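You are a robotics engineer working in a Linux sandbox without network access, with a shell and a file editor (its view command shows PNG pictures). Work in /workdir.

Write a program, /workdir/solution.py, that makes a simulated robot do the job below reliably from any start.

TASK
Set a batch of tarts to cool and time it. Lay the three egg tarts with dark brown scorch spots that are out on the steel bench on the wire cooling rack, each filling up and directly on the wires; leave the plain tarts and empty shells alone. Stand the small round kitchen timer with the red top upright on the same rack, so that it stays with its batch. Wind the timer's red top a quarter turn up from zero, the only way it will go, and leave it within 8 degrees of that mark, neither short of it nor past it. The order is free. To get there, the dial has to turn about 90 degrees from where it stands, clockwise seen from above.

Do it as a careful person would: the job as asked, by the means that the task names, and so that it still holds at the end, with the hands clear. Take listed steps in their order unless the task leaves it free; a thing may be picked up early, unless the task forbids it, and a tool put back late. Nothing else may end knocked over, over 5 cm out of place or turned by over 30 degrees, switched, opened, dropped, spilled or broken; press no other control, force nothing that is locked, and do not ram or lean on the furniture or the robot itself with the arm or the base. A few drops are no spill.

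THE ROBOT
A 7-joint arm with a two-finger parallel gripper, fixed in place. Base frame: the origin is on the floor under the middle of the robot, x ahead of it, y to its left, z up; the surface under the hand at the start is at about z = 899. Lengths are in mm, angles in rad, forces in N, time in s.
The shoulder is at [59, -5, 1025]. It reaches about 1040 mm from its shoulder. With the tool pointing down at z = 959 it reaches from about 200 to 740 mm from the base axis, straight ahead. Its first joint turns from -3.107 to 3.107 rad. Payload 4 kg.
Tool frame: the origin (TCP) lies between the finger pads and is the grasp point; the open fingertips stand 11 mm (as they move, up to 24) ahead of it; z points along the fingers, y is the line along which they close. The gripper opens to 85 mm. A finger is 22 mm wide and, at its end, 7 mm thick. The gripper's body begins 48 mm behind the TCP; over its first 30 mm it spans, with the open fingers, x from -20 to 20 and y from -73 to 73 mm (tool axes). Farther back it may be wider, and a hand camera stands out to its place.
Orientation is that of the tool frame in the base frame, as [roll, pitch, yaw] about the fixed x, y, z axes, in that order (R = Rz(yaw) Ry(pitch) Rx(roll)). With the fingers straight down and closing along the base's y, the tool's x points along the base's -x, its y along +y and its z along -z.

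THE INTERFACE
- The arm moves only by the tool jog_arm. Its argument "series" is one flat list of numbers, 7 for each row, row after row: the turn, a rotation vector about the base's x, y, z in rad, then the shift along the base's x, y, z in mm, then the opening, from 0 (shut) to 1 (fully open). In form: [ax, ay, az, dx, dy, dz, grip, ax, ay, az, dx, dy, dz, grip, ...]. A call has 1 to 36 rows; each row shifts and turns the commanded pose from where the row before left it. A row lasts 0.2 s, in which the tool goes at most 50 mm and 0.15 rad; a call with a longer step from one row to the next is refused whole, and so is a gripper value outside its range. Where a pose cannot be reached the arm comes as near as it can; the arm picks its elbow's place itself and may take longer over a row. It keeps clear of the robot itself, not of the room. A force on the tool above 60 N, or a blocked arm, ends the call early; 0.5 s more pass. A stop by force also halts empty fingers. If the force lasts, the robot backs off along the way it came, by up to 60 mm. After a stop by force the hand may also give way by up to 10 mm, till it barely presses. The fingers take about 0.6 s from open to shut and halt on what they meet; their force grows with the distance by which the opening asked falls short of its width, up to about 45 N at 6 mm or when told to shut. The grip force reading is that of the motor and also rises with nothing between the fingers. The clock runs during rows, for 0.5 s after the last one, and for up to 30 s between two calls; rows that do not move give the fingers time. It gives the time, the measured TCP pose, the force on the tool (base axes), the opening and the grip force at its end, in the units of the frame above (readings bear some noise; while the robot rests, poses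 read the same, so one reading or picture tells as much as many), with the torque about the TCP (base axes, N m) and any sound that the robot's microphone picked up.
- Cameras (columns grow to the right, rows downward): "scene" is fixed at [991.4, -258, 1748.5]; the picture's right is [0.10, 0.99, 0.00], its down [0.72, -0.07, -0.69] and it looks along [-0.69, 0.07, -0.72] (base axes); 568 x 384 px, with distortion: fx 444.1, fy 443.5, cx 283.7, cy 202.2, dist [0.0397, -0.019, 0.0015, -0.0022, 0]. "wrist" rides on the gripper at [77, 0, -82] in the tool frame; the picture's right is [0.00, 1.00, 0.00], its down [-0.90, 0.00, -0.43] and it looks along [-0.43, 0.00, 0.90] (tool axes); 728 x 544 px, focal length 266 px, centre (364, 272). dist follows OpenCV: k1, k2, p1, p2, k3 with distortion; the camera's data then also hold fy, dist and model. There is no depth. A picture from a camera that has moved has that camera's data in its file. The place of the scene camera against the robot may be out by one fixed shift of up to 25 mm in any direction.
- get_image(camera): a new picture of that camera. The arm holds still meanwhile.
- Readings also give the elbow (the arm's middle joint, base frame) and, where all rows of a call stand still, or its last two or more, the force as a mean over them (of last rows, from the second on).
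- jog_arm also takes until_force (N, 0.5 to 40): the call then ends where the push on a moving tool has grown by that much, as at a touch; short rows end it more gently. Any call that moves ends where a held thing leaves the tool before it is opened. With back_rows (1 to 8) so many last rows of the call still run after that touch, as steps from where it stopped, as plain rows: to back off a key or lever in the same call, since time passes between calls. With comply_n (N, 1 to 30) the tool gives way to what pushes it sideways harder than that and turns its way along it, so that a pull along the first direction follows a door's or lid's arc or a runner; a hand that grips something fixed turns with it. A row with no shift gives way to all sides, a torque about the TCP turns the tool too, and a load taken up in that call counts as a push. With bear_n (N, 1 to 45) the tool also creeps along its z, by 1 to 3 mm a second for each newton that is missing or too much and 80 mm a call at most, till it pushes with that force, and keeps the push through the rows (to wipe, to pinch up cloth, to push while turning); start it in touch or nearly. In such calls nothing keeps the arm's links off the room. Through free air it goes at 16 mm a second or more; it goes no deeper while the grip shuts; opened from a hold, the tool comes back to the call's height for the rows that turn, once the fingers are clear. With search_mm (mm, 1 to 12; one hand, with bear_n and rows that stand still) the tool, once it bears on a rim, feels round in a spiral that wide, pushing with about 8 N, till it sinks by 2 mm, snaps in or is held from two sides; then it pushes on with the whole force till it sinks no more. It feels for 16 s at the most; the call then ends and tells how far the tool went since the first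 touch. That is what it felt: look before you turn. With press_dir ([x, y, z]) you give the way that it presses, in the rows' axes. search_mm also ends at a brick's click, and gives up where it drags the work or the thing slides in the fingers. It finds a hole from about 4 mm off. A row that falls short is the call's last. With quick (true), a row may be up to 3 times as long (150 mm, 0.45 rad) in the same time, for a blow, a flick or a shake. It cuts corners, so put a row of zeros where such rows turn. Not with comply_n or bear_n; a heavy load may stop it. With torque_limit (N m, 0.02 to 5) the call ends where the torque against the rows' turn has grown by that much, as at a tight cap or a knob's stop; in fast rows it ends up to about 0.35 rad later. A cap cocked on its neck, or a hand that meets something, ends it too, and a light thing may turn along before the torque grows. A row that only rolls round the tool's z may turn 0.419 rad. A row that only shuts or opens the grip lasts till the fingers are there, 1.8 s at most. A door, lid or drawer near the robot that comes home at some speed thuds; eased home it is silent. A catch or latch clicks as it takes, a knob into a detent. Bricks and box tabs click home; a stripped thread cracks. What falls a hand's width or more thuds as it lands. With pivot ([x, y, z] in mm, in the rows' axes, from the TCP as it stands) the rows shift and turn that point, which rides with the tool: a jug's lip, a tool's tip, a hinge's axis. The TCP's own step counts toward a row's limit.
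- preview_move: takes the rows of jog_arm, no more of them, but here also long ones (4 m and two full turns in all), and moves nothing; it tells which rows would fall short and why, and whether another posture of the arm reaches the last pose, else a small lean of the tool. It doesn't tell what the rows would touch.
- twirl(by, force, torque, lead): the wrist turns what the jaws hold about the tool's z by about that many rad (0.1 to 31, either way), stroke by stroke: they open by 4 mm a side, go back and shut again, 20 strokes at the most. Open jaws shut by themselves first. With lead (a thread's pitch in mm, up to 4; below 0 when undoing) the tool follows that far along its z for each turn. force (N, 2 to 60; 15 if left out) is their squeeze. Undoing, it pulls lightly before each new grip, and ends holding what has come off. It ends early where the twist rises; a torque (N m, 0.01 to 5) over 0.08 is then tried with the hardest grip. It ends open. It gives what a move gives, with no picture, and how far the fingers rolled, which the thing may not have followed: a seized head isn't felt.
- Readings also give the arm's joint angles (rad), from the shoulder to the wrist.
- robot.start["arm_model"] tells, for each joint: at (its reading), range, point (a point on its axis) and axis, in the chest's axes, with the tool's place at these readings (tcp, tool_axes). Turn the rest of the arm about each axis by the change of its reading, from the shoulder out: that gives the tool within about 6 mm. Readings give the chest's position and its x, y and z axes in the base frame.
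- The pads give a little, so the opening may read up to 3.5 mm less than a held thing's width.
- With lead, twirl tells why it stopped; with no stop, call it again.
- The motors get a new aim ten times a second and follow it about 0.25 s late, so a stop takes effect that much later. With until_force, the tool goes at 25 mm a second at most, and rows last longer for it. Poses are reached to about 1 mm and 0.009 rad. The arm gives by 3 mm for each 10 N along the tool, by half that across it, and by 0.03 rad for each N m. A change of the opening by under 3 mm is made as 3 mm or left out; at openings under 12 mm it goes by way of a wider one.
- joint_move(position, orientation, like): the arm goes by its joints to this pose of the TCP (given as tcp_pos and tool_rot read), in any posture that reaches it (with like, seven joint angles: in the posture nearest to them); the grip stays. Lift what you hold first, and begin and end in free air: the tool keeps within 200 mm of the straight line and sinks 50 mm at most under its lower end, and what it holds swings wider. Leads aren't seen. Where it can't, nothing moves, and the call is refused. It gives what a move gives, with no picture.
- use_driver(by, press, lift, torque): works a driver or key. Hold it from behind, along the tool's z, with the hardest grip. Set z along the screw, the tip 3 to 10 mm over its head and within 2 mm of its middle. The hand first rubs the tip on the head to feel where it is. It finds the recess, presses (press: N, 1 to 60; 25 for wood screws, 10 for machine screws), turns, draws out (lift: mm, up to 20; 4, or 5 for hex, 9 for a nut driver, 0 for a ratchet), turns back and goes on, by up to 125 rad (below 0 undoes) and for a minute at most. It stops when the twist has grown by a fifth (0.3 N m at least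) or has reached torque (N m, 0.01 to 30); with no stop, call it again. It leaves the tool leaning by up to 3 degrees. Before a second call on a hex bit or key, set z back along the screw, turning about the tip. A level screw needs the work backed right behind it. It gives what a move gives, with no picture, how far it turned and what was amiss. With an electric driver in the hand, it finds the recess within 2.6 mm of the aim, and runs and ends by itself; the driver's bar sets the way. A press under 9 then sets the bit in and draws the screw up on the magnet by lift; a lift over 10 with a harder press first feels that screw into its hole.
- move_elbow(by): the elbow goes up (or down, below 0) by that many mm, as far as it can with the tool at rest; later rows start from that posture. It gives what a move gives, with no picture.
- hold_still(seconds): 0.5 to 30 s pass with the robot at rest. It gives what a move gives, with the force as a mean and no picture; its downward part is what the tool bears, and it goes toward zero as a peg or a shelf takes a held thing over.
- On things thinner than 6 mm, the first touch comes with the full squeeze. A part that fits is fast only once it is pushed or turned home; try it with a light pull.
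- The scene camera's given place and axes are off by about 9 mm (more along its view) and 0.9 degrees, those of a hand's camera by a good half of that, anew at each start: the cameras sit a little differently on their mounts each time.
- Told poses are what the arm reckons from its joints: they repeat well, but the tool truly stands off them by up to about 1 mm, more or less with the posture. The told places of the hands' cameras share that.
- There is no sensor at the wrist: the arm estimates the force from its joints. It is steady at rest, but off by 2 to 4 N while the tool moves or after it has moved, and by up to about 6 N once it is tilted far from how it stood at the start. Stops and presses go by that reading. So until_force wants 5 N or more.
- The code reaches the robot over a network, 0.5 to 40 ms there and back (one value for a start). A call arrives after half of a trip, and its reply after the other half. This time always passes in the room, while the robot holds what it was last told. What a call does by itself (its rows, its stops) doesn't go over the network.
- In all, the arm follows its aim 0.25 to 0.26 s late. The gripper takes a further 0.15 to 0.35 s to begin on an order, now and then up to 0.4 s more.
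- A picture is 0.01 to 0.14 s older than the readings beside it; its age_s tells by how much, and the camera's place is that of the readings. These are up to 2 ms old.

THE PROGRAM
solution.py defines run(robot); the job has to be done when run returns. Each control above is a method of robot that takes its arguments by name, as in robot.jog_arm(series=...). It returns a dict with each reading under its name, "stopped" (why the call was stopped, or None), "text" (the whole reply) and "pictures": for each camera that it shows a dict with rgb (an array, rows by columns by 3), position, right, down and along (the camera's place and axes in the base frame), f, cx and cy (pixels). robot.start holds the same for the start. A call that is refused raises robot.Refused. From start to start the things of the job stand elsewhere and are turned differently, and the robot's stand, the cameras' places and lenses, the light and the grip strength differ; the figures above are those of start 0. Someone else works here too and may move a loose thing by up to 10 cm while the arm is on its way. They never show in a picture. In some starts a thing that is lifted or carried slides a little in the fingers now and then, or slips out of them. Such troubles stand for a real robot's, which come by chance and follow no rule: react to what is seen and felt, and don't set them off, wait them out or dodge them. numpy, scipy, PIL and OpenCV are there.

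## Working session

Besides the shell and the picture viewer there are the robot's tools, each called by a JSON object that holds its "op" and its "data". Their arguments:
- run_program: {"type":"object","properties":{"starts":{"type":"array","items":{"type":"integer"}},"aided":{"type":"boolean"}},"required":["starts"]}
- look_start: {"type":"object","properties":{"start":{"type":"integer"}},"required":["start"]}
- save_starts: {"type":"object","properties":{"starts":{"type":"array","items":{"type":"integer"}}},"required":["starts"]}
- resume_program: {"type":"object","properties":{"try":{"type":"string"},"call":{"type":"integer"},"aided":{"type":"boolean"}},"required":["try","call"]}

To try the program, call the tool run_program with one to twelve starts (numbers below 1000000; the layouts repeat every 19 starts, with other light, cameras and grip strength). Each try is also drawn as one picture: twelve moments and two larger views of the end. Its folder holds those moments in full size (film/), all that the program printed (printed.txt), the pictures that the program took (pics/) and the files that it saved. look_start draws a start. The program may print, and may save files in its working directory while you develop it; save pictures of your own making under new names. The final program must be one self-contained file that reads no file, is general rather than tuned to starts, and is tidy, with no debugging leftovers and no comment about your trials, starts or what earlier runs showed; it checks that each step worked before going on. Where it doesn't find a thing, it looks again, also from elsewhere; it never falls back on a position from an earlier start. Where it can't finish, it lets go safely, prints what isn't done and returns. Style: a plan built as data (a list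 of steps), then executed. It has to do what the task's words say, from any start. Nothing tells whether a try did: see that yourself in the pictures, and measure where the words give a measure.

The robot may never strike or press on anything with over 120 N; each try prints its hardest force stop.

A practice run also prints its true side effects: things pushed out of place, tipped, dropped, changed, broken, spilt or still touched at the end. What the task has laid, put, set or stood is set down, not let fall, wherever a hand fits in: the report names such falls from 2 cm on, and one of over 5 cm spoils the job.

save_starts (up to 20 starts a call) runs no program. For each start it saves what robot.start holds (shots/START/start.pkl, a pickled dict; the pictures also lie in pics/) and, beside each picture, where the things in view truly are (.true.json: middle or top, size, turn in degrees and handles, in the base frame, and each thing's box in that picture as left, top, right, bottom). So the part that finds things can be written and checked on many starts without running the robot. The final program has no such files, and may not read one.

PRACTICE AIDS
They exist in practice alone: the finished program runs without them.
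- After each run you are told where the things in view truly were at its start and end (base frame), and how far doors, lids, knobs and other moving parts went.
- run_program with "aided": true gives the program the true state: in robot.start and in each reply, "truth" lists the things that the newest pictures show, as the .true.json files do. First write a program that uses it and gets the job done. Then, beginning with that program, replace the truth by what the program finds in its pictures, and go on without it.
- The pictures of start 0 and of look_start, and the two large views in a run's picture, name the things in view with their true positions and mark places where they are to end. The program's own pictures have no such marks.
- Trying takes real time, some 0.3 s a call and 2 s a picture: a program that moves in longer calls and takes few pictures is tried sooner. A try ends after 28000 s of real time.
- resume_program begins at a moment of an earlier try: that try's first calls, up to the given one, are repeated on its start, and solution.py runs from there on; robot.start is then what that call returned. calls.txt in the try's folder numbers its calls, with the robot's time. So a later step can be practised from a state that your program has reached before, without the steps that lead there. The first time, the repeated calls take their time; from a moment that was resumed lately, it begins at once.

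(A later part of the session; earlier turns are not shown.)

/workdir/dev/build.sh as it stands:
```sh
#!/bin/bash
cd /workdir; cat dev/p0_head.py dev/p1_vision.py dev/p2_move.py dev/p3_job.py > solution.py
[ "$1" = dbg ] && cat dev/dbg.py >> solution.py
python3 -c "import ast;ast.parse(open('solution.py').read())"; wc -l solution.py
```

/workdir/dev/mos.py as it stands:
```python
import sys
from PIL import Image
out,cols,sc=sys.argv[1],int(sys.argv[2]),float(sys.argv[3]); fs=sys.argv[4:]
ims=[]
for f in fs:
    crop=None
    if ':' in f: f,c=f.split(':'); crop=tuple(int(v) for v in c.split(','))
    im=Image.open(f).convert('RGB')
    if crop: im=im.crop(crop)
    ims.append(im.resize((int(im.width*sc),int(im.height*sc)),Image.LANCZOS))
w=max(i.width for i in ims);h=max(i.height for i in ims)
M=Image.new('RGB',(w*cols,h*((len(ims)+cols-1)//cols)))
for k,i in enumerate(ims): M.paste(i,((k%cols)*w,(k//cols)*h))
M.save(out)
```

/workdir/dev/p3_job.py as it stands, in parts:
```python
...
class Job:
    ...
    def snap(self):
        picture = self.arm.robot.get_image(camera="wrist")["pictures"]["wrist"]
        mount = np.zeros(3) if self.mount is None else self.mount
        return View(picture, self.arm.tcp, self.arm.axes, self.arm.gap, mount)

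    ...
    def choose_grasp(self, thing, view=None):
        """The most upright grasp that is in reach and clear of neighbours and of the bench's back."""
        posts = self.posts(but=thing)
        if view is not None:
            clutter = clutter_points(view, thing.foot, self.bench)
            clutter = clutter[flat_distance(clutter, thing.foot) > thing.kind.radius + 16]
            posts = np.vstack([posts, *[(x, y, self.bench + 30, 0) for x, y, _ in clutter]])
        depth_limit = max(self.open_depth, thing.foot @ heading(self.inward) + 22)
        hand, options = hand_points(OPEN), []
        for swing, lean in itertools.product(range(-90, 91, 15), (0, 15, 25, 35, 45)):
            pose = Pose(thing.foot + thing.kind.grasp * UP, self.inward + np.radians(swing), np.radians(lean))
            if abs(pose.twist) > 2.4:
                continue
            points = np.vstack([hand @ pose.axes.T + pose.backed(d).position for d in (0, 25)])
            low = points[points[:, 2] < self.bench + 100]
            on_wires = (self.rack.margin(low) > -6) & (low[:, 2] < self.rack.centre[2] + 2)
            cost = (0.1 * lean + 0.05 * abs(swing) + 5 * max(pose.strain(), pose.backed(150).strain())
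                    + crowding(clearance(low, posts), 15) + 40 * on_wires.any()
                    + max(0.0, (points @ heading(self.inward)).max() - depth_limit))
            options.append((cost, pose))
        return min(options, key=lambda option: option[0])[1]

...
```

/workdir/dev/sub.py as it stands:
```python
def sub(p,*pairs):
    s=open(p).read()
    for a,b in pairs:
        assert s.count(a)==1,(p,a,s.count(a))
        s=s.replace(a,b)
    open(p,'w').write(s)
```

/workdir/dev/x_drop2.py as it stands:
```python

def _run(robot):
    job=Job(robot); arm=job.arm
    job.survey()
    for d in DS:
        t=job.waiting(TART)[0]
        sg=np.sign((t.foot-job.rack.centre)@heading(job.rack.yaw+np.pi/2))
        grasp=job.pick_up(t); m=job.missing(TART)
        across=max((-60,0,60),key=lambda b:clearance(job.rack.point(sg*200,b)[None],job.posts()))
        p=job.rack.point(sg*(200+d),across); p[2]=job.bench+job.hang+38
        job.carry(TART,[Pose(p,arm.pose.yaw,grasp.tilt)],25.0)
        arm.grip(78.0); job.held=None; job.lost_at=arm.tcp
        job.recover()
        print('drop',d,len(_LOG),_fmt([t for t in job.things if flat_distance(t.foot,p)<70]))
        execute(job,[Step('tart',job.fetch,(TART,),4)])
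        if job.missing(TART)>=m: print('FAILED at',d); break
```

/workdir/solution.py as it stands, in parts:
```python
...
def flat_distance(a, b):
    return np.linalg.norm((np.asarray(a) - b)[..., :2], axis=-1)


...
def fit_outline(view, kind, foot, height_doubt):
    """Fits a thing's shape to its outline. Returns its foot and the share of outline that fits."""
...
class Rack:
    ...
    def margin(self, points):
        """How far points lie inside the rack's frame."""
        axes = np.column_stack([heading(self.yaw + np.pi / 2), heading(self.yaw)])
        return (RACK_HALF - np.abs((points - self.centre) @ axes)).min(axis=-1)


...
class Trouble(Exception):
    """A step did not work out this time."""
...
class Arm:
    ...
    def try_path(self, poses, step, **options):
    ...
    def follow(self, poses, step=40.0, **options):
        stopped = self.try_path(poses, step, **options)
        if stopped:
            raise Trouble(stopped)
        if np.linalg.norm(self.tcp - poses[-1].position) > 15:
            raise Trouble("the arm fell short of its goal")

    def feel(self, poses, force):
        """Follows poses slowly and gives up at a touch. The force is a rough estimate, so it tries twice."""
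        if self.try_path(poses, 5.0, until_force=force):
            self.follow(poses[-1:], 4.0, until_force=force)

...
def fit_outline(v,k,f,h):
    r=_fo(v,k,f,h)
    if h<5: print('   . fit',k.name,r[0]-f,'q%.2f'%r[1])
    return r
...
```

{"op": "run_program", "data": {"starts": [12,17,14], "aided": true}}

```text
start 12: the program ran to its end; ended at 254 s after 192 calls; force stops 0; side effects: none; picture: runs/050_start12/film.png
truly, at the start (base frame, mm): portuguese egg tart middle [539.0, -364.0, 915.0], turned 34.0 degrees; cooling rack top [492.0, -23.0, 918.0], turned -88.0 degrees; portuguese egg tart middle [497.0, -529.0, 915.0], turned -165.0 degrees; portuguese egg tart middle [368.0, 468.0, 915.0], turned 163.0 degrees; kitchen timer middle [540.0, 535.0, 917.0], turned 135.0 degrees; dial middle [540.0, 535.0, 947.0], turned to 0.0 degrees (shut 0.0, open 355.0); cooling rack middle [492.0, -23.0, 909.0], turned -88.0 degrees; pastry brush middle [696.0, 6.0, 907.0], turned -88.0 degrees; kitchen scale tare button middle [761.0, -179.0, 919.0], slid to -0.0 (shut 0.0, open 2.0); tongs middle [681.0, -333.0, 915.0], turned -88.0 degrees; egg wash bowl middle [809.0, 52.0, 923.0], turned -88.0 degrees; kitchen scale middle [845.0, -121.0, 909.0], turned -88.0 degrees
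truly, at the end (base frame, mm): portuguese egg tart middle [550.0, -140.0, 933.0], turned 96.0 degrees; cooling rack top [491.0, -22.0, 918.0], turned -88.0 degrees; portuguese egg tart middle [448.0, -87.0, 933.0], turned -100.0 degrees; portuguese egg tart middle [550.0, 202.0, 923.0], turned 179.0 degrees; kitchen timer middle [540.0, 535.0, 917.0], turned 135.0 degrees; dial middle [540.0, 535.0, 947.0], turned to 0.0 degrees (shut 0.0, open 355.0); fork-crimped curry puff middle [763.0, 247.0, 932.0], turned -88.0 degrees; floured pastry board middle [763.0, 246.0, 911.0], turned -88.0 degrees; cooling rack middle [491.0, -22.0, 909.0], turned -88.0 degrees; pastry brush middle [696.0, 6.0, 907.0], turned -88.0 degrees; egg wash bowl middle [809.0, 52.0, 923.0], turned -88.0 degrees
truly, parts that move: dial turns from 0 (shut) to 355 (open) degrees: 0 at the start, 0 to 0 on the way, 0 at the end; kitchen scale tare button slides from 0 (shut) to 2 (open) mm: -0 at the start, -0 to -0 on the way, -0 at the end; stationery drawer slides from 0 (shut) to 350 (open) mm: 0 at the start, 0 to 0 on the way, 0 at the end; four-tart box lid turns from 0 (shut) to 115 (open) degrees: 87.7 at the start, 87.7 to 87.7 on the way, 87.7 at the end; mini oven door turns from 0 (shut) to 88 (open) degrees: -0 at the start, -0 to -0 on the way, -0 at the end
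drop 24 10 (tart[ 558.4 -276.3  899.9])
drop 14 20 (tart[ 424.1 -264.6  902.1])
drop 5 34 ()
tart: the tart cannot be made out
tart: the tart cannot be made out
tart: the tart cannot be made out
tart: the tart cannot be made out
FAILED at 5
J |q3| 0.78 |q5| 0.46 q6 0.77..1.93 |q7| 2.13 q4 1.89

start 17: the program ran to its end; ended at 307 s after 212 calls; force stops 0; side effects: none; picture: runs/050_start17/film.png
truly, at the start (base frame, mm): portuguese egg tart middle [387.0, -410.0, 911.0], turned 177.0 degrees; cooling rack top [525.0, -78.0, 914.0], turned -96.0 degrees; portuguese egg tart middle [407.0, -568.0, 911.0], turned -36.0 degrees; portuguese egg tart middle [453.0, 258.0, 911.0], turned 86.0 degrees; kitchen timer middle [453.0, 364.0, 913.0], turned 176.0 degrees; dial middle [453.0, 364.0, 943.0], turned to 0.0 degrees (shut 0.0, open 355.0); cooling rack middle [525.0, -78.0, 905.0], turned -96.0 degrees
truly, at the end (base frame, mm): portuguese egg tart middle [439.0, -292.0, 920.0], turned 165.0 degrees; cooling rack top [525.0, -80.0, 914.0], turned -95.0 degrees; portuguese egg tart middle [568.0, -202.0, 929.0], turned -54.0 degrees; portuguese egg tart middle [469.0, -76.0, 929.0], turned 90.0 degrees; kitchen timer middle [453.0, 364.0, 913.0], turned 176.0 degrees; dial middle [453.0, 364.0, 943.0], turned to 0.0 degrees (shut 0.0, open 355.0); cooling rack middle [525.0, -80.0, 905.0], turned -95.0 degrees; tongs middle [673.0, -410.0, 911.0], turned -96.0 degrees; kitchen scale tare button middle [772.0, -268.0, 915.0], slid to -0.0 (shut 0.0, open 2.0); pastry brush middle [731.0, -76.0, 903.0], turned -96.0 degrees
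truly, parts that move: dial turns from 0 (shut) to 355 (open) degrees: 0 at the start, 0 to 0 on the way, 0 at the end; mini oven timer dial turns from 0 (shut) to 270 (open) degrees: 0 at the start, 0 to 0 on the way, 0 at the end; pastry tool drawer slides from 0 (shut) to 350 (open) mm: 0 at the start, 0 to 0 on the way, 0 at the end; kitchen scale tare button slides from 0 (shut) to 2 (open) mm: -0 at the start, -0 to -0 on the way, -0 at the end
drop 24 10 (tart[601.  176.5 894.2])
drop 14 20 ()
tart: stopped in row 3: the force on the tool changed by as much as was asked; the commanded pose now lies on the row's line, as far along as the tool got
drop 5 40 (tart[ 438.8 -292.   902. ])
tart: the tart cannot be made out
tart: stopped in row 2: the force on the tool changed by as much as was asked; the commanded pose now lies on the row's line, as far along as the tool got
tart: stopped in row 2: the force on the tool changed by as much as was asked; the commanded pose now lies on the row's line, as far along as the tool got
tart: stopped in row 2: the force on the tool changed by as much as was asked; the commanded pose now lies on the row's line, as far along as the tool got
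FAILED at 5
J |q3| 0.95 |q5| 0.57 q6 0.82..1.90 |q7| 1.87 q4 1.78

start 14: the program ran to its end; ended at 253 s after 178 calls; force stops 0; side effects: none; picture: runs/050_start14/film.png
truly, at the start (base frame, mm): portuguese egg tart middle [404.0, -349.0, 918.0], turned -92.0 degrees; cooling rack top [405.0, -57.0, 920.0], turned -94.0 degrees; portuguese egg tart middle [355.0, -509.0, 918.0], turned 170.0 degrees; portuguese egg tart middle [351.0, 284.0, 918.0], turned 19.0 degrees; kitchen timer middle [531.0, 235.0, 920.0], turned -3.0 degrees; dial middle [531.0, 235.0, 950.0], turned to 0.0 degrees (shut 0.0, open 355.0); mini oven timer dial middle [715.0, 401.0, 996.0], turned to 0.0 degrees (shut 0.0, open 270.0); fork-crimped curry puff middle [702.0, 185.0, 935.0], turned -94.0 degrees; pastry tool drawer middle [506.0, 272.0, 760.0], slid to 0.0 (shut 0.0, open 350.0); floured pastry board middle [702.0, 183.0, 913.0], turned -94.0 degrees; cooling rack middle [405.0, -57.0, 911.0], turned -94.0 degrees
truly, at the end (base frame, mm): portuguese egg tart middle [452.0, -177.0, 936.0], turned -74.0 degrees; cooling rack top [405.0, -57.0, 920.0], turned -94.0 degrees; portuguese egg tart middle [325.0, -269.0, 927.0], turned 161.0 degrees; portuguese egg tart middle [371.0, 83.0, 936.0], turned 78.0 degrees; kitchen timer middle [531.0, 235.0, 920.0], turned -3.0 degrees; dial middle [531.0, 235.0, 950.0], turned to 0.0 degrees (shut 0.0, open 355.0); cooling rack middle [405.0, -57.0, 911.0], turned -94.0 degrees; tongs middle [562.0, -385.0, 917.0], turned -94.0 degrees; kitchen scale tare button middle [657.0, -240.0, 921.0], slid to -0.0 (shut 0.0, open 2.0); pastry brush middle [611.0, -49.0, 909.0], turned -94.0 degrees
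truly, parts that move: dial turns from 0 (shut) to 355 (open) degrees: 0 at the start, 0 to 0 on the way, 0 at the end; mini oven timer dial turns from 0 (shut) to 270 (open) degrees: 0 at the start, 0 to 0 on the way, 0 at the end; pastry tool drawer slides from 0 (shut) to 350 (open) mm: 0 at the start, 0 to 0 on the way, 0 at the end; mini oven temperature dial turns from 0 (shut) to 270 (open) degrees: 0 at the start, 0 to 0 on the way, 0 at the end; kitchen scale tare button slides from 0 (shut) to 2 (open) mm: -0 at the start, -0 to -0 on the way, -0 at the end; stationery drawer slides from 0 (shut) to 350 (open) mm: 0 at the start, 0 to 0 on the way, 0 at the end
drop 24 10 (tart[ 447.9 -315.5  900.6])
drop 14 20 (tart[360.  190.9 899.6])
drop 5 30 ()
tart: stopped in row 2: the force on the tool changed by as much as was asked; the commanded pose now lies on the row's line, as far along as the tool got
tart: stopped in row 2: the force on the tool changed by as much as was asked; the commanded pose now lies on the row's line, as far along as the tool got
tart: stopped in row 2: the force on the tool changed by as much as was asked; the commanded pose now lies on the row's line, as far along as the tool got
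tart: stopped in row 2: the force on the tool changed by as much as was asked; the commanded pose now lies on the row's line, as far along as the tool got
FAILED at 5
J |q3| 0.81 |q5| 0.49 q6 0.68..1.91 |q7| 1.87 q4 2.04
```

```bash
cd /workdir && f(){ ls runs/$1/pics/*_wrist.png | sed -n "$2p"; }; python3 dev/mos.py /tmp/m1.png 4 0.6 $(f 050_start12 35,38) $(f 050_start17 41,42) $(f 050_start17 '$') $(ls runs/050_start17/pics/*_wrist.png | tail -2 | head -1) $(f 050_start14 31,32) $(ls runs/050_start14/pics/*_wrist.png | tail -2); for s in 12 17 14; do sed -n '/drop 5/,$p' runs/050_start$s/dbg.txt | grep -v "grip (85\|find_rack" | cut -c1-170 | head -14; done
```

```text
 172.2 drop 5 34 ()
 174.9    . inspect_rack () -> None (timer[540.4 532.5 899.9], tart[447.1 -89.3 917.7], tart[ 548.3 -143.1  917.7])
 180.2    . find_tipped_tart  -> None 
 187.8 tart: the tart cannot be made out
 196.3    . inspect_rack () -> None (timer[540.4 532.5 899.9], tart[447.1 -89.3 917.7], tart[ 548.4 -143.   917.7])
 204.2    . find_tipped_tart  -> None 
 209.1 tart: the tart cannot be made out
 217.2    . inspect_rack () -> None (timer[540.4 532.5 899.9], tart[447.3 -89.2 917.7], tart[ 548.5 -142.9  917.7])
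 225.5    . find_tipped_tart  -> None 
 230.2 tart: the tart cannot be made out
 238.4    . inspect_rack () -> None (timer[540.4 532.5 899.9], tart[447.  -89.4 917.7], tart[ 548.4 -143.2  917.7])
 246.3    . find_tipped_tart  -> None 
 250.9 tart: the tart cannot be made out
 254.2 FAILED at 5
 218.8 drop 5 40 (tart[ 438.8 -292.   902. ])
 221.7    . inspect_rack () -> None (timer[452.  364.2 896.8], tart[ 438.8 -292.   902. ], tart[467.9 -75.  914.3], tart[ 565.8 -200.7  914.3])
 230.7 tart: the tart cannot be made out
 236.8    . inspect_rack () -> None (timer[452.  364.2 896.8], tart[ 430.7 -293.8  878.4], tart[ 566.  -202.8  913.6], tart[467.2 -74.8 914.2])
 256.0    . line_up (tart[ 430.7 -293.8  878.4]) -> (tart[ 430.  -293.9  886.3], P[ 430.  -293.9  919.2] y-5 t0 s0) bench 896.2
 260.0    ! t 260.0 stopped in row 9: the force on the tool changed by as much a [ 430.7 -294.2  924.2] [-0.9, 0.8, 1.3] gap 85.0 sq 0.1
 261.3    ! t 261.3 stopped in row 2: the force on the tool changed by as much a [ 431.  -293.6  924.2] [-0.5, 0.5, 1.1] gap 85.0 sq 0.1
 261.3 tart: stopped in row 2: the force on the tool changed by as much as was asked; the commanded pose now lies on the row's line, as far along as the tool got
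 268.1    . inspect_rack () -> None (timer[452.  364.2 896.8], tart[ 431.6 -294.1  878.5], tart[ 565.6 -202.7  913.1], tart[467.6 -75.2 914.2])
 277.2    . line_up (tart[ 431.6 -294.1  878.5]) -> (tart[ 430.7 -294.   885.5], P[ 430.7 -294.   919.2] y-5 t0 s0) bench 896.2
 281.5    ! t 281.5 stopped in row 10: the force on the tool changed by as much  [ 431.  -294.8  924.2] [0.3, 0.4, 0.5] gap 85.0 sq 0.1
 282.6    ! t 282.6 stopped in row 2: the force on the tool changed by as much a [ 430.5 -294.6  924.5] [1.0, -0.2, 1.8] gap 85.0 sq 0.3
 282.6 tart: stopped in row 2: the force on the tool changed by as much as was asked; the commanded pose now lies on the row's line, as far along as the tool got
 289.3    . inspect_rack () -> None (timer[452.  364.2 896.8], tart[ 432.2 -294.1  880. ], tart[ 566.1 -202.2  913.2], tart[467.4 -75.1 914.2])
 158.2 drop 5 30 ()
 161.6    . inspect_rack () -> None (timer[530.4 234.4 902.9], tart[ 450.7 -175.6  919.6], tart[371.2  82.5 919.9])
 169.6    . find_tipped_tart  -> None 
 179.2    . line_up (tart[ 329.5 -275.3  900.2]) -> (tart[ 319.7 -272.4  888.7], P[ 319.7 -272.4  924.9] y-4 t0 s0) bench 901.9
 183.4    ! t 183.4 stopped in row 10: the force on the tool changed by as much  [ 319.6 -272.3  930.8] [1.5, -0.2, 0.8] gap 85.0 sq 0.2
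 184.5    ! t 184.5 stopped in row 2: the force on the tool changed by as much a [ 320.1 -271.8  930.7] [-0.1, -1.0, 0.6] gap 85.0 sq 0.4
 184.5 tart: stopped in row 2: the force on the tool changed by as much as was asked; the commanded pose now lies on the row's line, as far along as the tool got
 191.7    . inspect_rack () -> None (timer[530.4 234.4 902.9], tart[ 323.4 -270.2  895.8], tart[ 450.6 -175.   919.3], tart[371.   82.3 919.9])
 200.7    . line_up (tart[ 323.4 -270.2  895.8]) -> (tart[ 318.4 -272.5  888.8], P[ 318.4 -272.5  924.9] y-4 t0 s0) bench 901.9
 205.1    ! t 205.1 stopped in row 10: the force on the tool changed by as much  [ 318.7 -272.7  930.8] [-0.1, -1.1, 1.3] gap 85.0 sq 0.1
 206.1    ! t 206.1 stopped in row 2: the force on the tool changed by as much a [ 318.9 -272.3  930.8] [0.4, -1.4, 0.9] gap 85.0 sq 0.5
 206.1 tart: stopped in row 2: the force on the tool changed by as much as was asked; the commanded pose now lies on the row's line, as far along as the tool got
 213.3    . inspect_rack () -> None (timer[530.4 234.4 902.9], tart[ 322.6 -269.8  895.9], tart[ 450.6 -174.7  919.2], tart[371.3  82.3 919.9])
 222.3    . line_up (tart[ 322.6 -269.8  895.9]) -> (tart[ 317.8 -271.8  888.4], P[ 317.8 -271.8  924.9] y-4 t0 s0) bench 901.9
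```

View /tmp/m1.png

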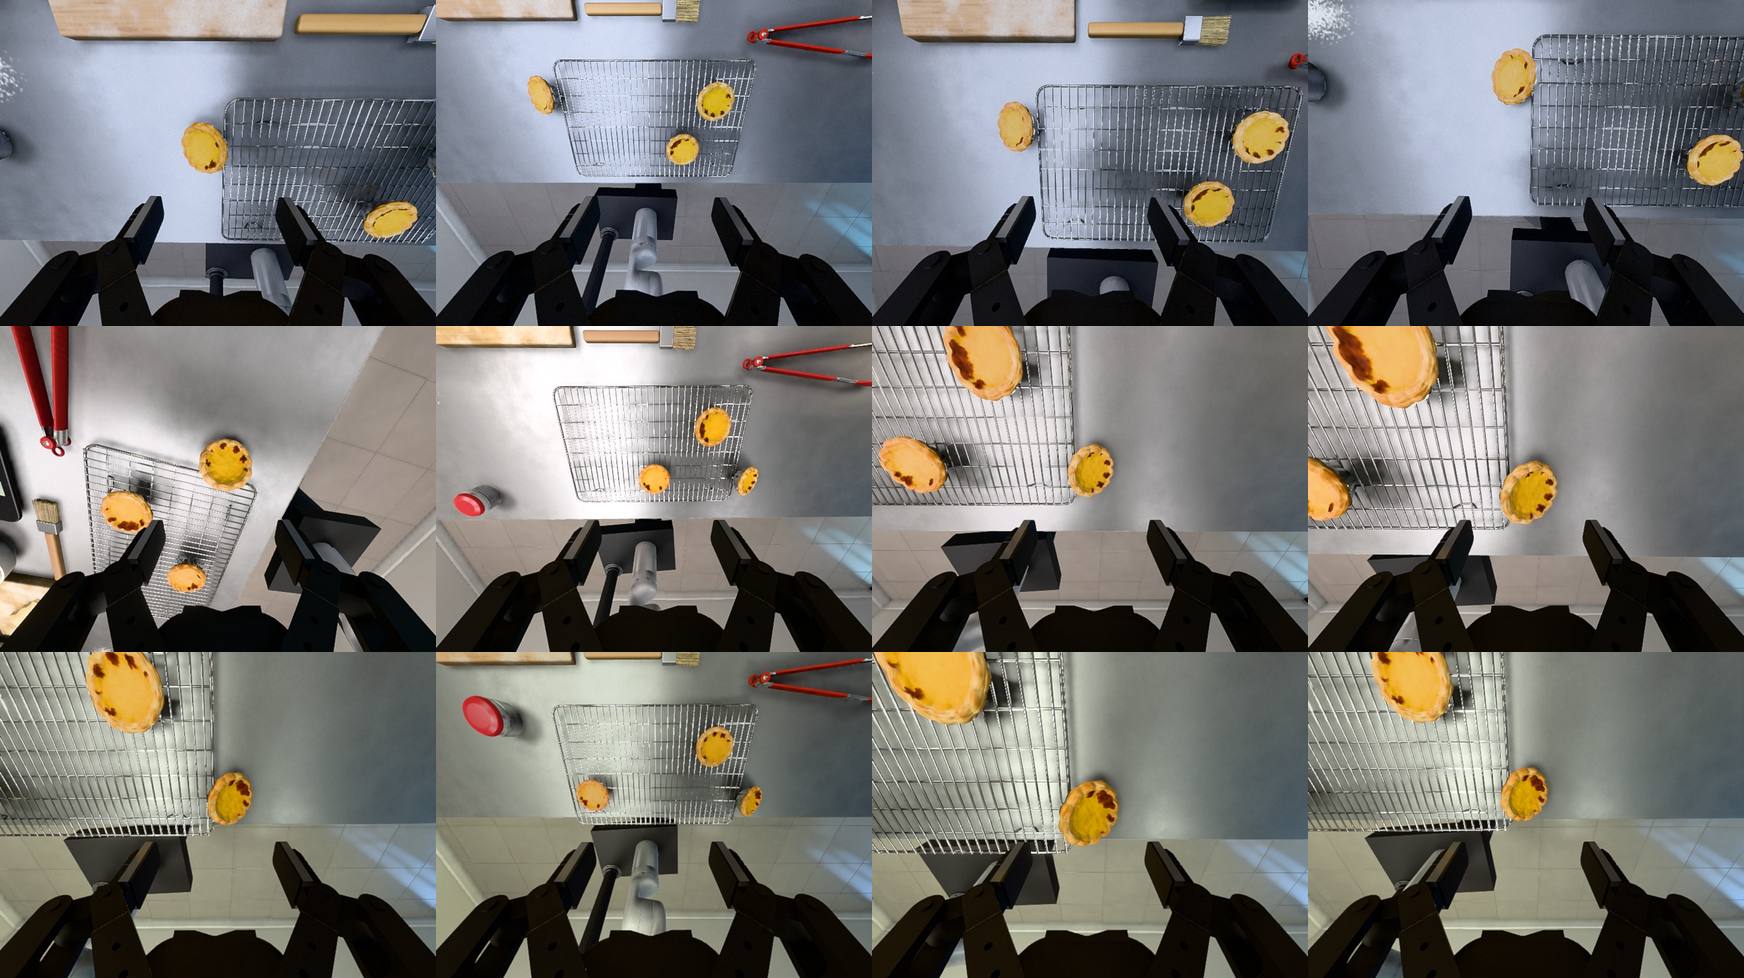

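```bash
cd /workdir && cat > /tmp/e9.py <<'E'
import sys; sys.path.insert(0,'dev')
from sub import sub
sub('dev/p3_job.py',
('''            on_wires = (self.rack.margin(low) > -6) & (low[:, 2] < self.rack.centre[2] + 2)
''','''            on_wires = (self.rack.margin(low[low[:, 2] < self.rack.centre[2] + 2]) + 8).max(initial=0.0)
'''),
('''+ 40 * on_wires.any()
''','''+ 4 * on_wires
'''))
E
python3 /tmp/e9.py; python3 dev/t_plan.py | tail -1; dev/build.sh dbg; cat dev/x_drop2.py >> solution.py; echo "DS=(5,9,2)" >> solution.py
```

```text
0 0.20638108253479004
1283 solution.py
```

{"op": "run_program", "data": {"starts": [12,17,14], "aided": true}}

```text
start 12: the program ran to its end; ended at 274 s after 197 calls; force stops 0; side effects: none; picture: runs/051_start12/film.png
truly, at the start (base frame, mm): portuguese egg tart middle [539.0, -364.0, 915.0], turned 34.0 degrees; cooling rack top [492.0, -23.0, 918.0], turned -88.0 degrees; portuguese egg tart middle [497.0, -529.0, 915.0], turned -165.0 degrees; portuguese egg tart middle [368.0, 468.0, 915.0], turned 163.0 degrees; kitchen timer middle [540.0, 535.0, 917.0], turned 135.0 degrees; dial middle [540.0, 535.0, 947.0], turned to 0.0 degrees (shut 0.0, open 355.0); cooling rack middle [492.0, -23.0, 909.0], turned -88.0 degrees; pastry brush middle [696.0, 6.0, 907.0], turned -88.0 degrees; kitchen scale tare button middle [761.0, -179.0, 919.0], slid to -0.0 (shut 0.0, open 2.0); tongs middle [681.0, -333.0, 915.0], turned -88.0 degrees; egg wash bowl middle [809.0, 52.0, 923.0], turned -88.0 degrees; kitchen scale middle [845.0, -121.0, 909.0], turned -88.0 degrees
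truly, at the end (base frame, mm): portuguese egg tart middle [551.0, -140.0, 933.0], turned 160.0 degrees; cooling rack top [491.0, -22.0, 918.0], turned -88.0 degrees; portuguese egg tart middle [450.0, -87.0, 933.0], turned -133.0 degrees; portuguese egg tart middle [550.0, 198.0, 924.0], turned 170.0 degrees; kitchen timer middle [540.0, 535.0, 917.0], turned 135.0 degrees; dial middle [540.0, 535.0, 947.0], turned to 0.0 degrees (shut 0.0, open 355.0); fork-crimped curry puff middle [763.0, 247.0, 932.0], turned -88.0 degrees; floured pastry board middle [763.0, 246.0, 911.0], turned -88.0 degrees; cooling rack middle [491.0, -22.0, 909.0], turned -88.0 degrees; pastry brush middle [696.0, 6.0, 907.0], turned -88.0 degrees; egg wash bowl middle [809.0, 52.0, 923.0], turned -88.0 degrees
truly, parts that move: dial turns from 0 (shut) to 355 (open) degrees: 0 at the start, 0 to 0 on the way, 0 at the end; kitchen scale tare button slides from 0 (shut) to 2 (open) mm: -0 at the start, -0 to -0 on the way, -0 at the end; stationery drawer slides from 0 (shut) to 350 (open) mm: 0 at the start, 0 to 0 on the way, 0 at the end; four-tart box lid turns from 0 (shut) to 115 (open) degrees: 87.7 at the start, 87.7 to 87.7 on the way, 87.7 at the end; mini oven door turns from 0 (shut) to 88 (open) degrees: -0 at the start, -0 to -0 on the way, -0 at the end; mini oven timer dial turns from 0 (shut) to 270 (open) degrees: 0 at the start, 0 to 0 on the way, 0 at the end
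drop 5 10 (tart[ 521.8 -259.2  901.8])
drop 9 20 (tart[ 469.  -263.6  902.5])
drop 2 30 ()
tart: the tart cannot be made out
tart: the tart cannot be made out
tart: the tart cannot be made out
tart: the tart cannot be made out
FAILED at 2
J |q3| 0.79 |q5| 0.61 q6 0.78..1.92 |q7| 2.09 q4 1.89

start 17: the program crashed; ended at 385 s after 227 calls; force stops 0; side effects: none; picture: runs/051_start17/film.png
truly, at the start (base frame, mm): portuguese egg tart middle [387.0, -410.0, 911.0], turned 177.0 degrees; cooling rack top [525.0, -78.0, 914.0], turned -96.0 degrees; portuguese egg tart middle [407.0, -568.0, 911.0], turned -36.0 degrees; portuguese egg tart middle [453.0, 258.0, 911.0], turned 86.0 degrees; kitchen timer middle [453.0, 364.0, 913.0], turned 176.0 degrees; dial middle [453.0, 364.0, 943.0], turned to 0.0 degrees (shut 0.0, open 355.0); cooling rack middle [525.0, -78.0, 905.0], turned -96.0 degrees
truly, at the end (base frame, mm): portuguese egg tart middle [567.0, -203.0, 929.0], turned 161.0 degrees; cooling rack top [525.0, -78.0, 914.0], turned -96.0 degrees; portuguese egg tart middle [459.0, -204.0, 929.0], turned 31.0 degrees; portuguese egg tart middle [603.0, 133.0, 920.0], turned 71.0 degrees; kitchen timer middle [453.0, 364.0, 913.0], turned 176.0 degrees; dial middle [453.0, 364.0, 943.0], turned to 0.0 degrees (shut 0.0, open 355.0); cooling rack middle [525.0, -78.0, 905.0], turned -96.0 degrees; pastry brush middle [731.0, -76.0, 903.0], turned -96.0 degrees; kitchen scale tare button middle [772.0, -268.0, 915.0], slid to -0.0 (shut 0.0, open 2.0); egg wash bowl middle [849.0, -44.0, 919.0], turned -96.0 degrees
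truly, parts that move: dial turns from 0 (shut) to 355 (open) degrees: 0 at the start, 0 to 0 on the way, 0 at the end; mini oven timer dial turns from 0 (shut) to 270 (open) degrees: 0 at the start, 0 to 0 on the way, 0 at the end; pastry tool drawer slides from 0 (shut) to 350 (open) mm: 0 at the start, 0 to 0 on the way, 0 at the end; kitchen scale tare button slides from 0 (shut) to 2 (open) mm: -0 at the start, -0 to -0 on the way, -0 at the end; stationery drawer slides from 0 (shut) to 350 (open) mm: 0 at the start, 0 to 0 on the way, 0 at the end
drop 5 14 ()
tart: not everything was found
drop 9 40 ()
tart: not everything was found
tart: stopped in row 2: the force on the tool changed by as much as was asked; the commanded pose now lies on the row's line, as far along as the tool got
tart: not everything was found
J |q3| 1.68 |q5| 0.81 q6 0.85..1.97 |q7| 2.18 q4 2.07
Traceback (most recent call last):
  File "solution.py", line 1280, in run
    try: _run(robot)
         ~~~~^^^^^^^
  File "solution.py", line 1289, in _run
    t=job.waiting(TART)[0]
      ~~~~~~~~~~~~~~~~~^^^
IndexError: list index out of range

start 14: the program crashed; ended at 31 s after 21 calls; force stops 0; side effects: portuguese tart is still touched; picture: runs/051_start14/film.png
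truly, at the start (base frame, mm): portuguese egg tart middle [404.0, -349.0, 918.0], turned -92.0 degrees; cooling rack top [405.0, -57.0, 920.0], turned -94.0 degrees; portuguese egg tart middle [355.0, -509.0, 918.0], turned 170.0 degrees; portuguese egg tart middle [351.0, 284.0, 918.0], turned 19.0 degrees; kitchen timer middle [531.0, 235.0, 920.0], turned -3.0 degrees; dial middle [531.0, 235.0, 950.0], turned to 0.0 degrees (shut 0.0, open 355.0); mini oven timer dial middle [715.0, 401.0, 996.0], turned to 0.0 degrees (shut 0.0, open 270.0); fork-crimped curry puff middle [702.0, 185.0, 935.0], turned -94.0 degrees; pastry tool drawer middle [506.0, 272.0, 760.0], slid to 0.0 (shut 0.0, open 350.0); floured pastry board middle [702.0, 183.0, 913.0], turned -94.0 degrees; cooling rack middle [405.0, -57.0, 911.0], turned -94.0 degrees
truly, at the end (base frame, mm): portuguese egg tart middle [432.0, -392.0, 917.0], turned -91.0 degrees; cooling rack top [405.0, -57.0, 920.0], turned -94.0 degrees; portuguese egg tart middle [355.0, -509.0, 918.0], turned 170.0 degrees; portuguese egg tart middle [351.0, 284.0, 918.0], turned 19.0 degrees; kitchen timer middle [531.0, 235.0, 920.0], turned -3.0 degrees; dial middle [531.0, 235.0, 950.0], turned to 0.0 degrees (shut 0.0, open 355.0); tongs middle [562.0, -385.0, 917.0], turned -94.0 degrees; kitchen scale tare button middle [657.0, -240.0, 921.0], slid to -0.0 (shut 0.0, open 2.0); cooling rack middle [405.0, -57.0, 911.0], turned -94.0 degrees; pastry brush middle [611.0, -49.0, 909.0], turned -94.0 degrees; kitchen scale middle [746.0, -191.0, 911.0], turned -94.0 degrees; four-tart box middle [801.0, -430.0, 927.0], turned -94.0 degrees; serving plate middle [621.0, -713.0, 915.0], turned -94.0 degrees
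truly, parts that move: dial turns from 0 (shut) to 355 (open) degrees: 0 at the start, 0 to 0 on the way, 0 at the end; mini oven timer dial turns from 0 (shut) to 270 (open) degrees: 0 at the start, 0 to 0 on the way, 0 at the end; pastry tool drawer slides from 0 (shut) to 350 (open) mm: 0 at the start, 0 to 0 on the way, 0 at the end; mini oven temperature dial turns from 0 (shut) to 270 (open) degrees: 0 at the start, 0 to 0 on the way, 0 at the end; kitchen scale tare button slides from 0 (shut) to 2 (open) mm: -0 at the start, -0 to -0 on the way, -0 at the end; stationery drawer slides from 0 (shut) to 350 (open) mm: 0 at the start, 0 to 0 on the way, 0 at the end
J |q3| 0.80 |q5| 0.45 q6 1.16..1.91 |q7| 1.87 q4 1.54
Traceback (most recent call last):
  File "solution.py", line 1280, in run
    try: _run(robot)
         ~~~~^^^^^^^
  File "solution.py", line 1291, in _run
    grasp=job.pick_up(t); m=job.missing(TART)
  File "solution.py", line 962, in pick_up
    self.arm.feel([grasp], 6.0)
    ~~~~~~~~~~~~~^^^^^^^^^^^^^^
  File "solution.py", line 571, in feel
    self.follow(poses[-1:], 4.0, until_force=force)
    ~~~~~~~~~~~^^^^^^^^^^^^^^^^^^^^^^^^^^^^^^^^^^^^
  File "solution.py", line 564, in follow
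    raise Trouble(stopped)
<run_path>.Trouble: stopped in row 3: the force on the tool changed by as much as was asked; the commanded pose now lies on the row's line, as far along as the tool got
```

```bash
cd /workdir && tail -8 runs/051_start14/dbg.txt | cut -c1-190; cat > /tmp/e10.py <<'E'
import sys; sys.path.insert(0,'dev')
from sub import sub
sub('dev/p3_job.py',
('''        self.arm.feel([grasp], 6.0)
        foot, quality = fit_outline(self.snap(), kind, thing.foot, 3.0)
        if quality < 0.15 or flat_distance(foot, thing.foot) > 7:
            raise Trouble(f"the {kind.name} has moved")
''','''        touched = self.arm.try_path([grasp], 5.0, until_force=6.0)
        foot, quality = fit_outline(self.snap(), kind, thing.foot, 3.0)
        if quality < 0.15 or flat_distance(foot, thing.foot) > 7:
            raise Trouble(f"the {kind.name} has moved")
        if touched:
            self.arm.follow([grasp], 4.0, until_force=6.0)
'''))
E
python3 /tmp/e10.py; dev/build.sh; cp solution.py dev/good_v6.py; awk 'length>110' solution.py; python3 -m pyflakes solution.py 2>&1 | head
```

```text
  18.6    . find_rack  -> R[401.9 -54.8 917. ] -3.7 
  18.6    . bench_direction  -> -0.07 
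  18.6    . survey () -> None (tart[348.8 285.3 899. ], timer[530.7 236.  899. ], tart[ 356.4 -507.7  899. ], tart[ 405.2 -346.8  899. ])
  26.9    . line_up (tart[ 405.2 -346.8  899. ]) -> (tart[ 402.3 -347.9  902.3], P[ 402.3 -347.9  926.3] y-4 t0 s0) bench 902.2
  30.2    ! t 30.2 stopped in row 8: the force on the tool changed by as much a [ 402.6 -349.2  942.2] [1.4, -0.1, -0.8] gap 85.0 sq 0.1
  31.2    ! t 31.2 stopped in row 3: the force on the tool changed by as much a [ 402.8 -348.6  940.9] [1.9, -2.5, -0.5] gap 85.0 sq 0.3
  31.2    . cpu 3 s, pictures 8
  31.2 J |q3| 0.80 |q5| 0.45 q6 1.16..1.91 |q7| 1.87 q4 1.54
1228 solution.py
        if find_rack(views, self.rack.centre, 360, self.rack) is not self.rack:    # glare may fool one picture
python3.13: No module named pyflakes
```

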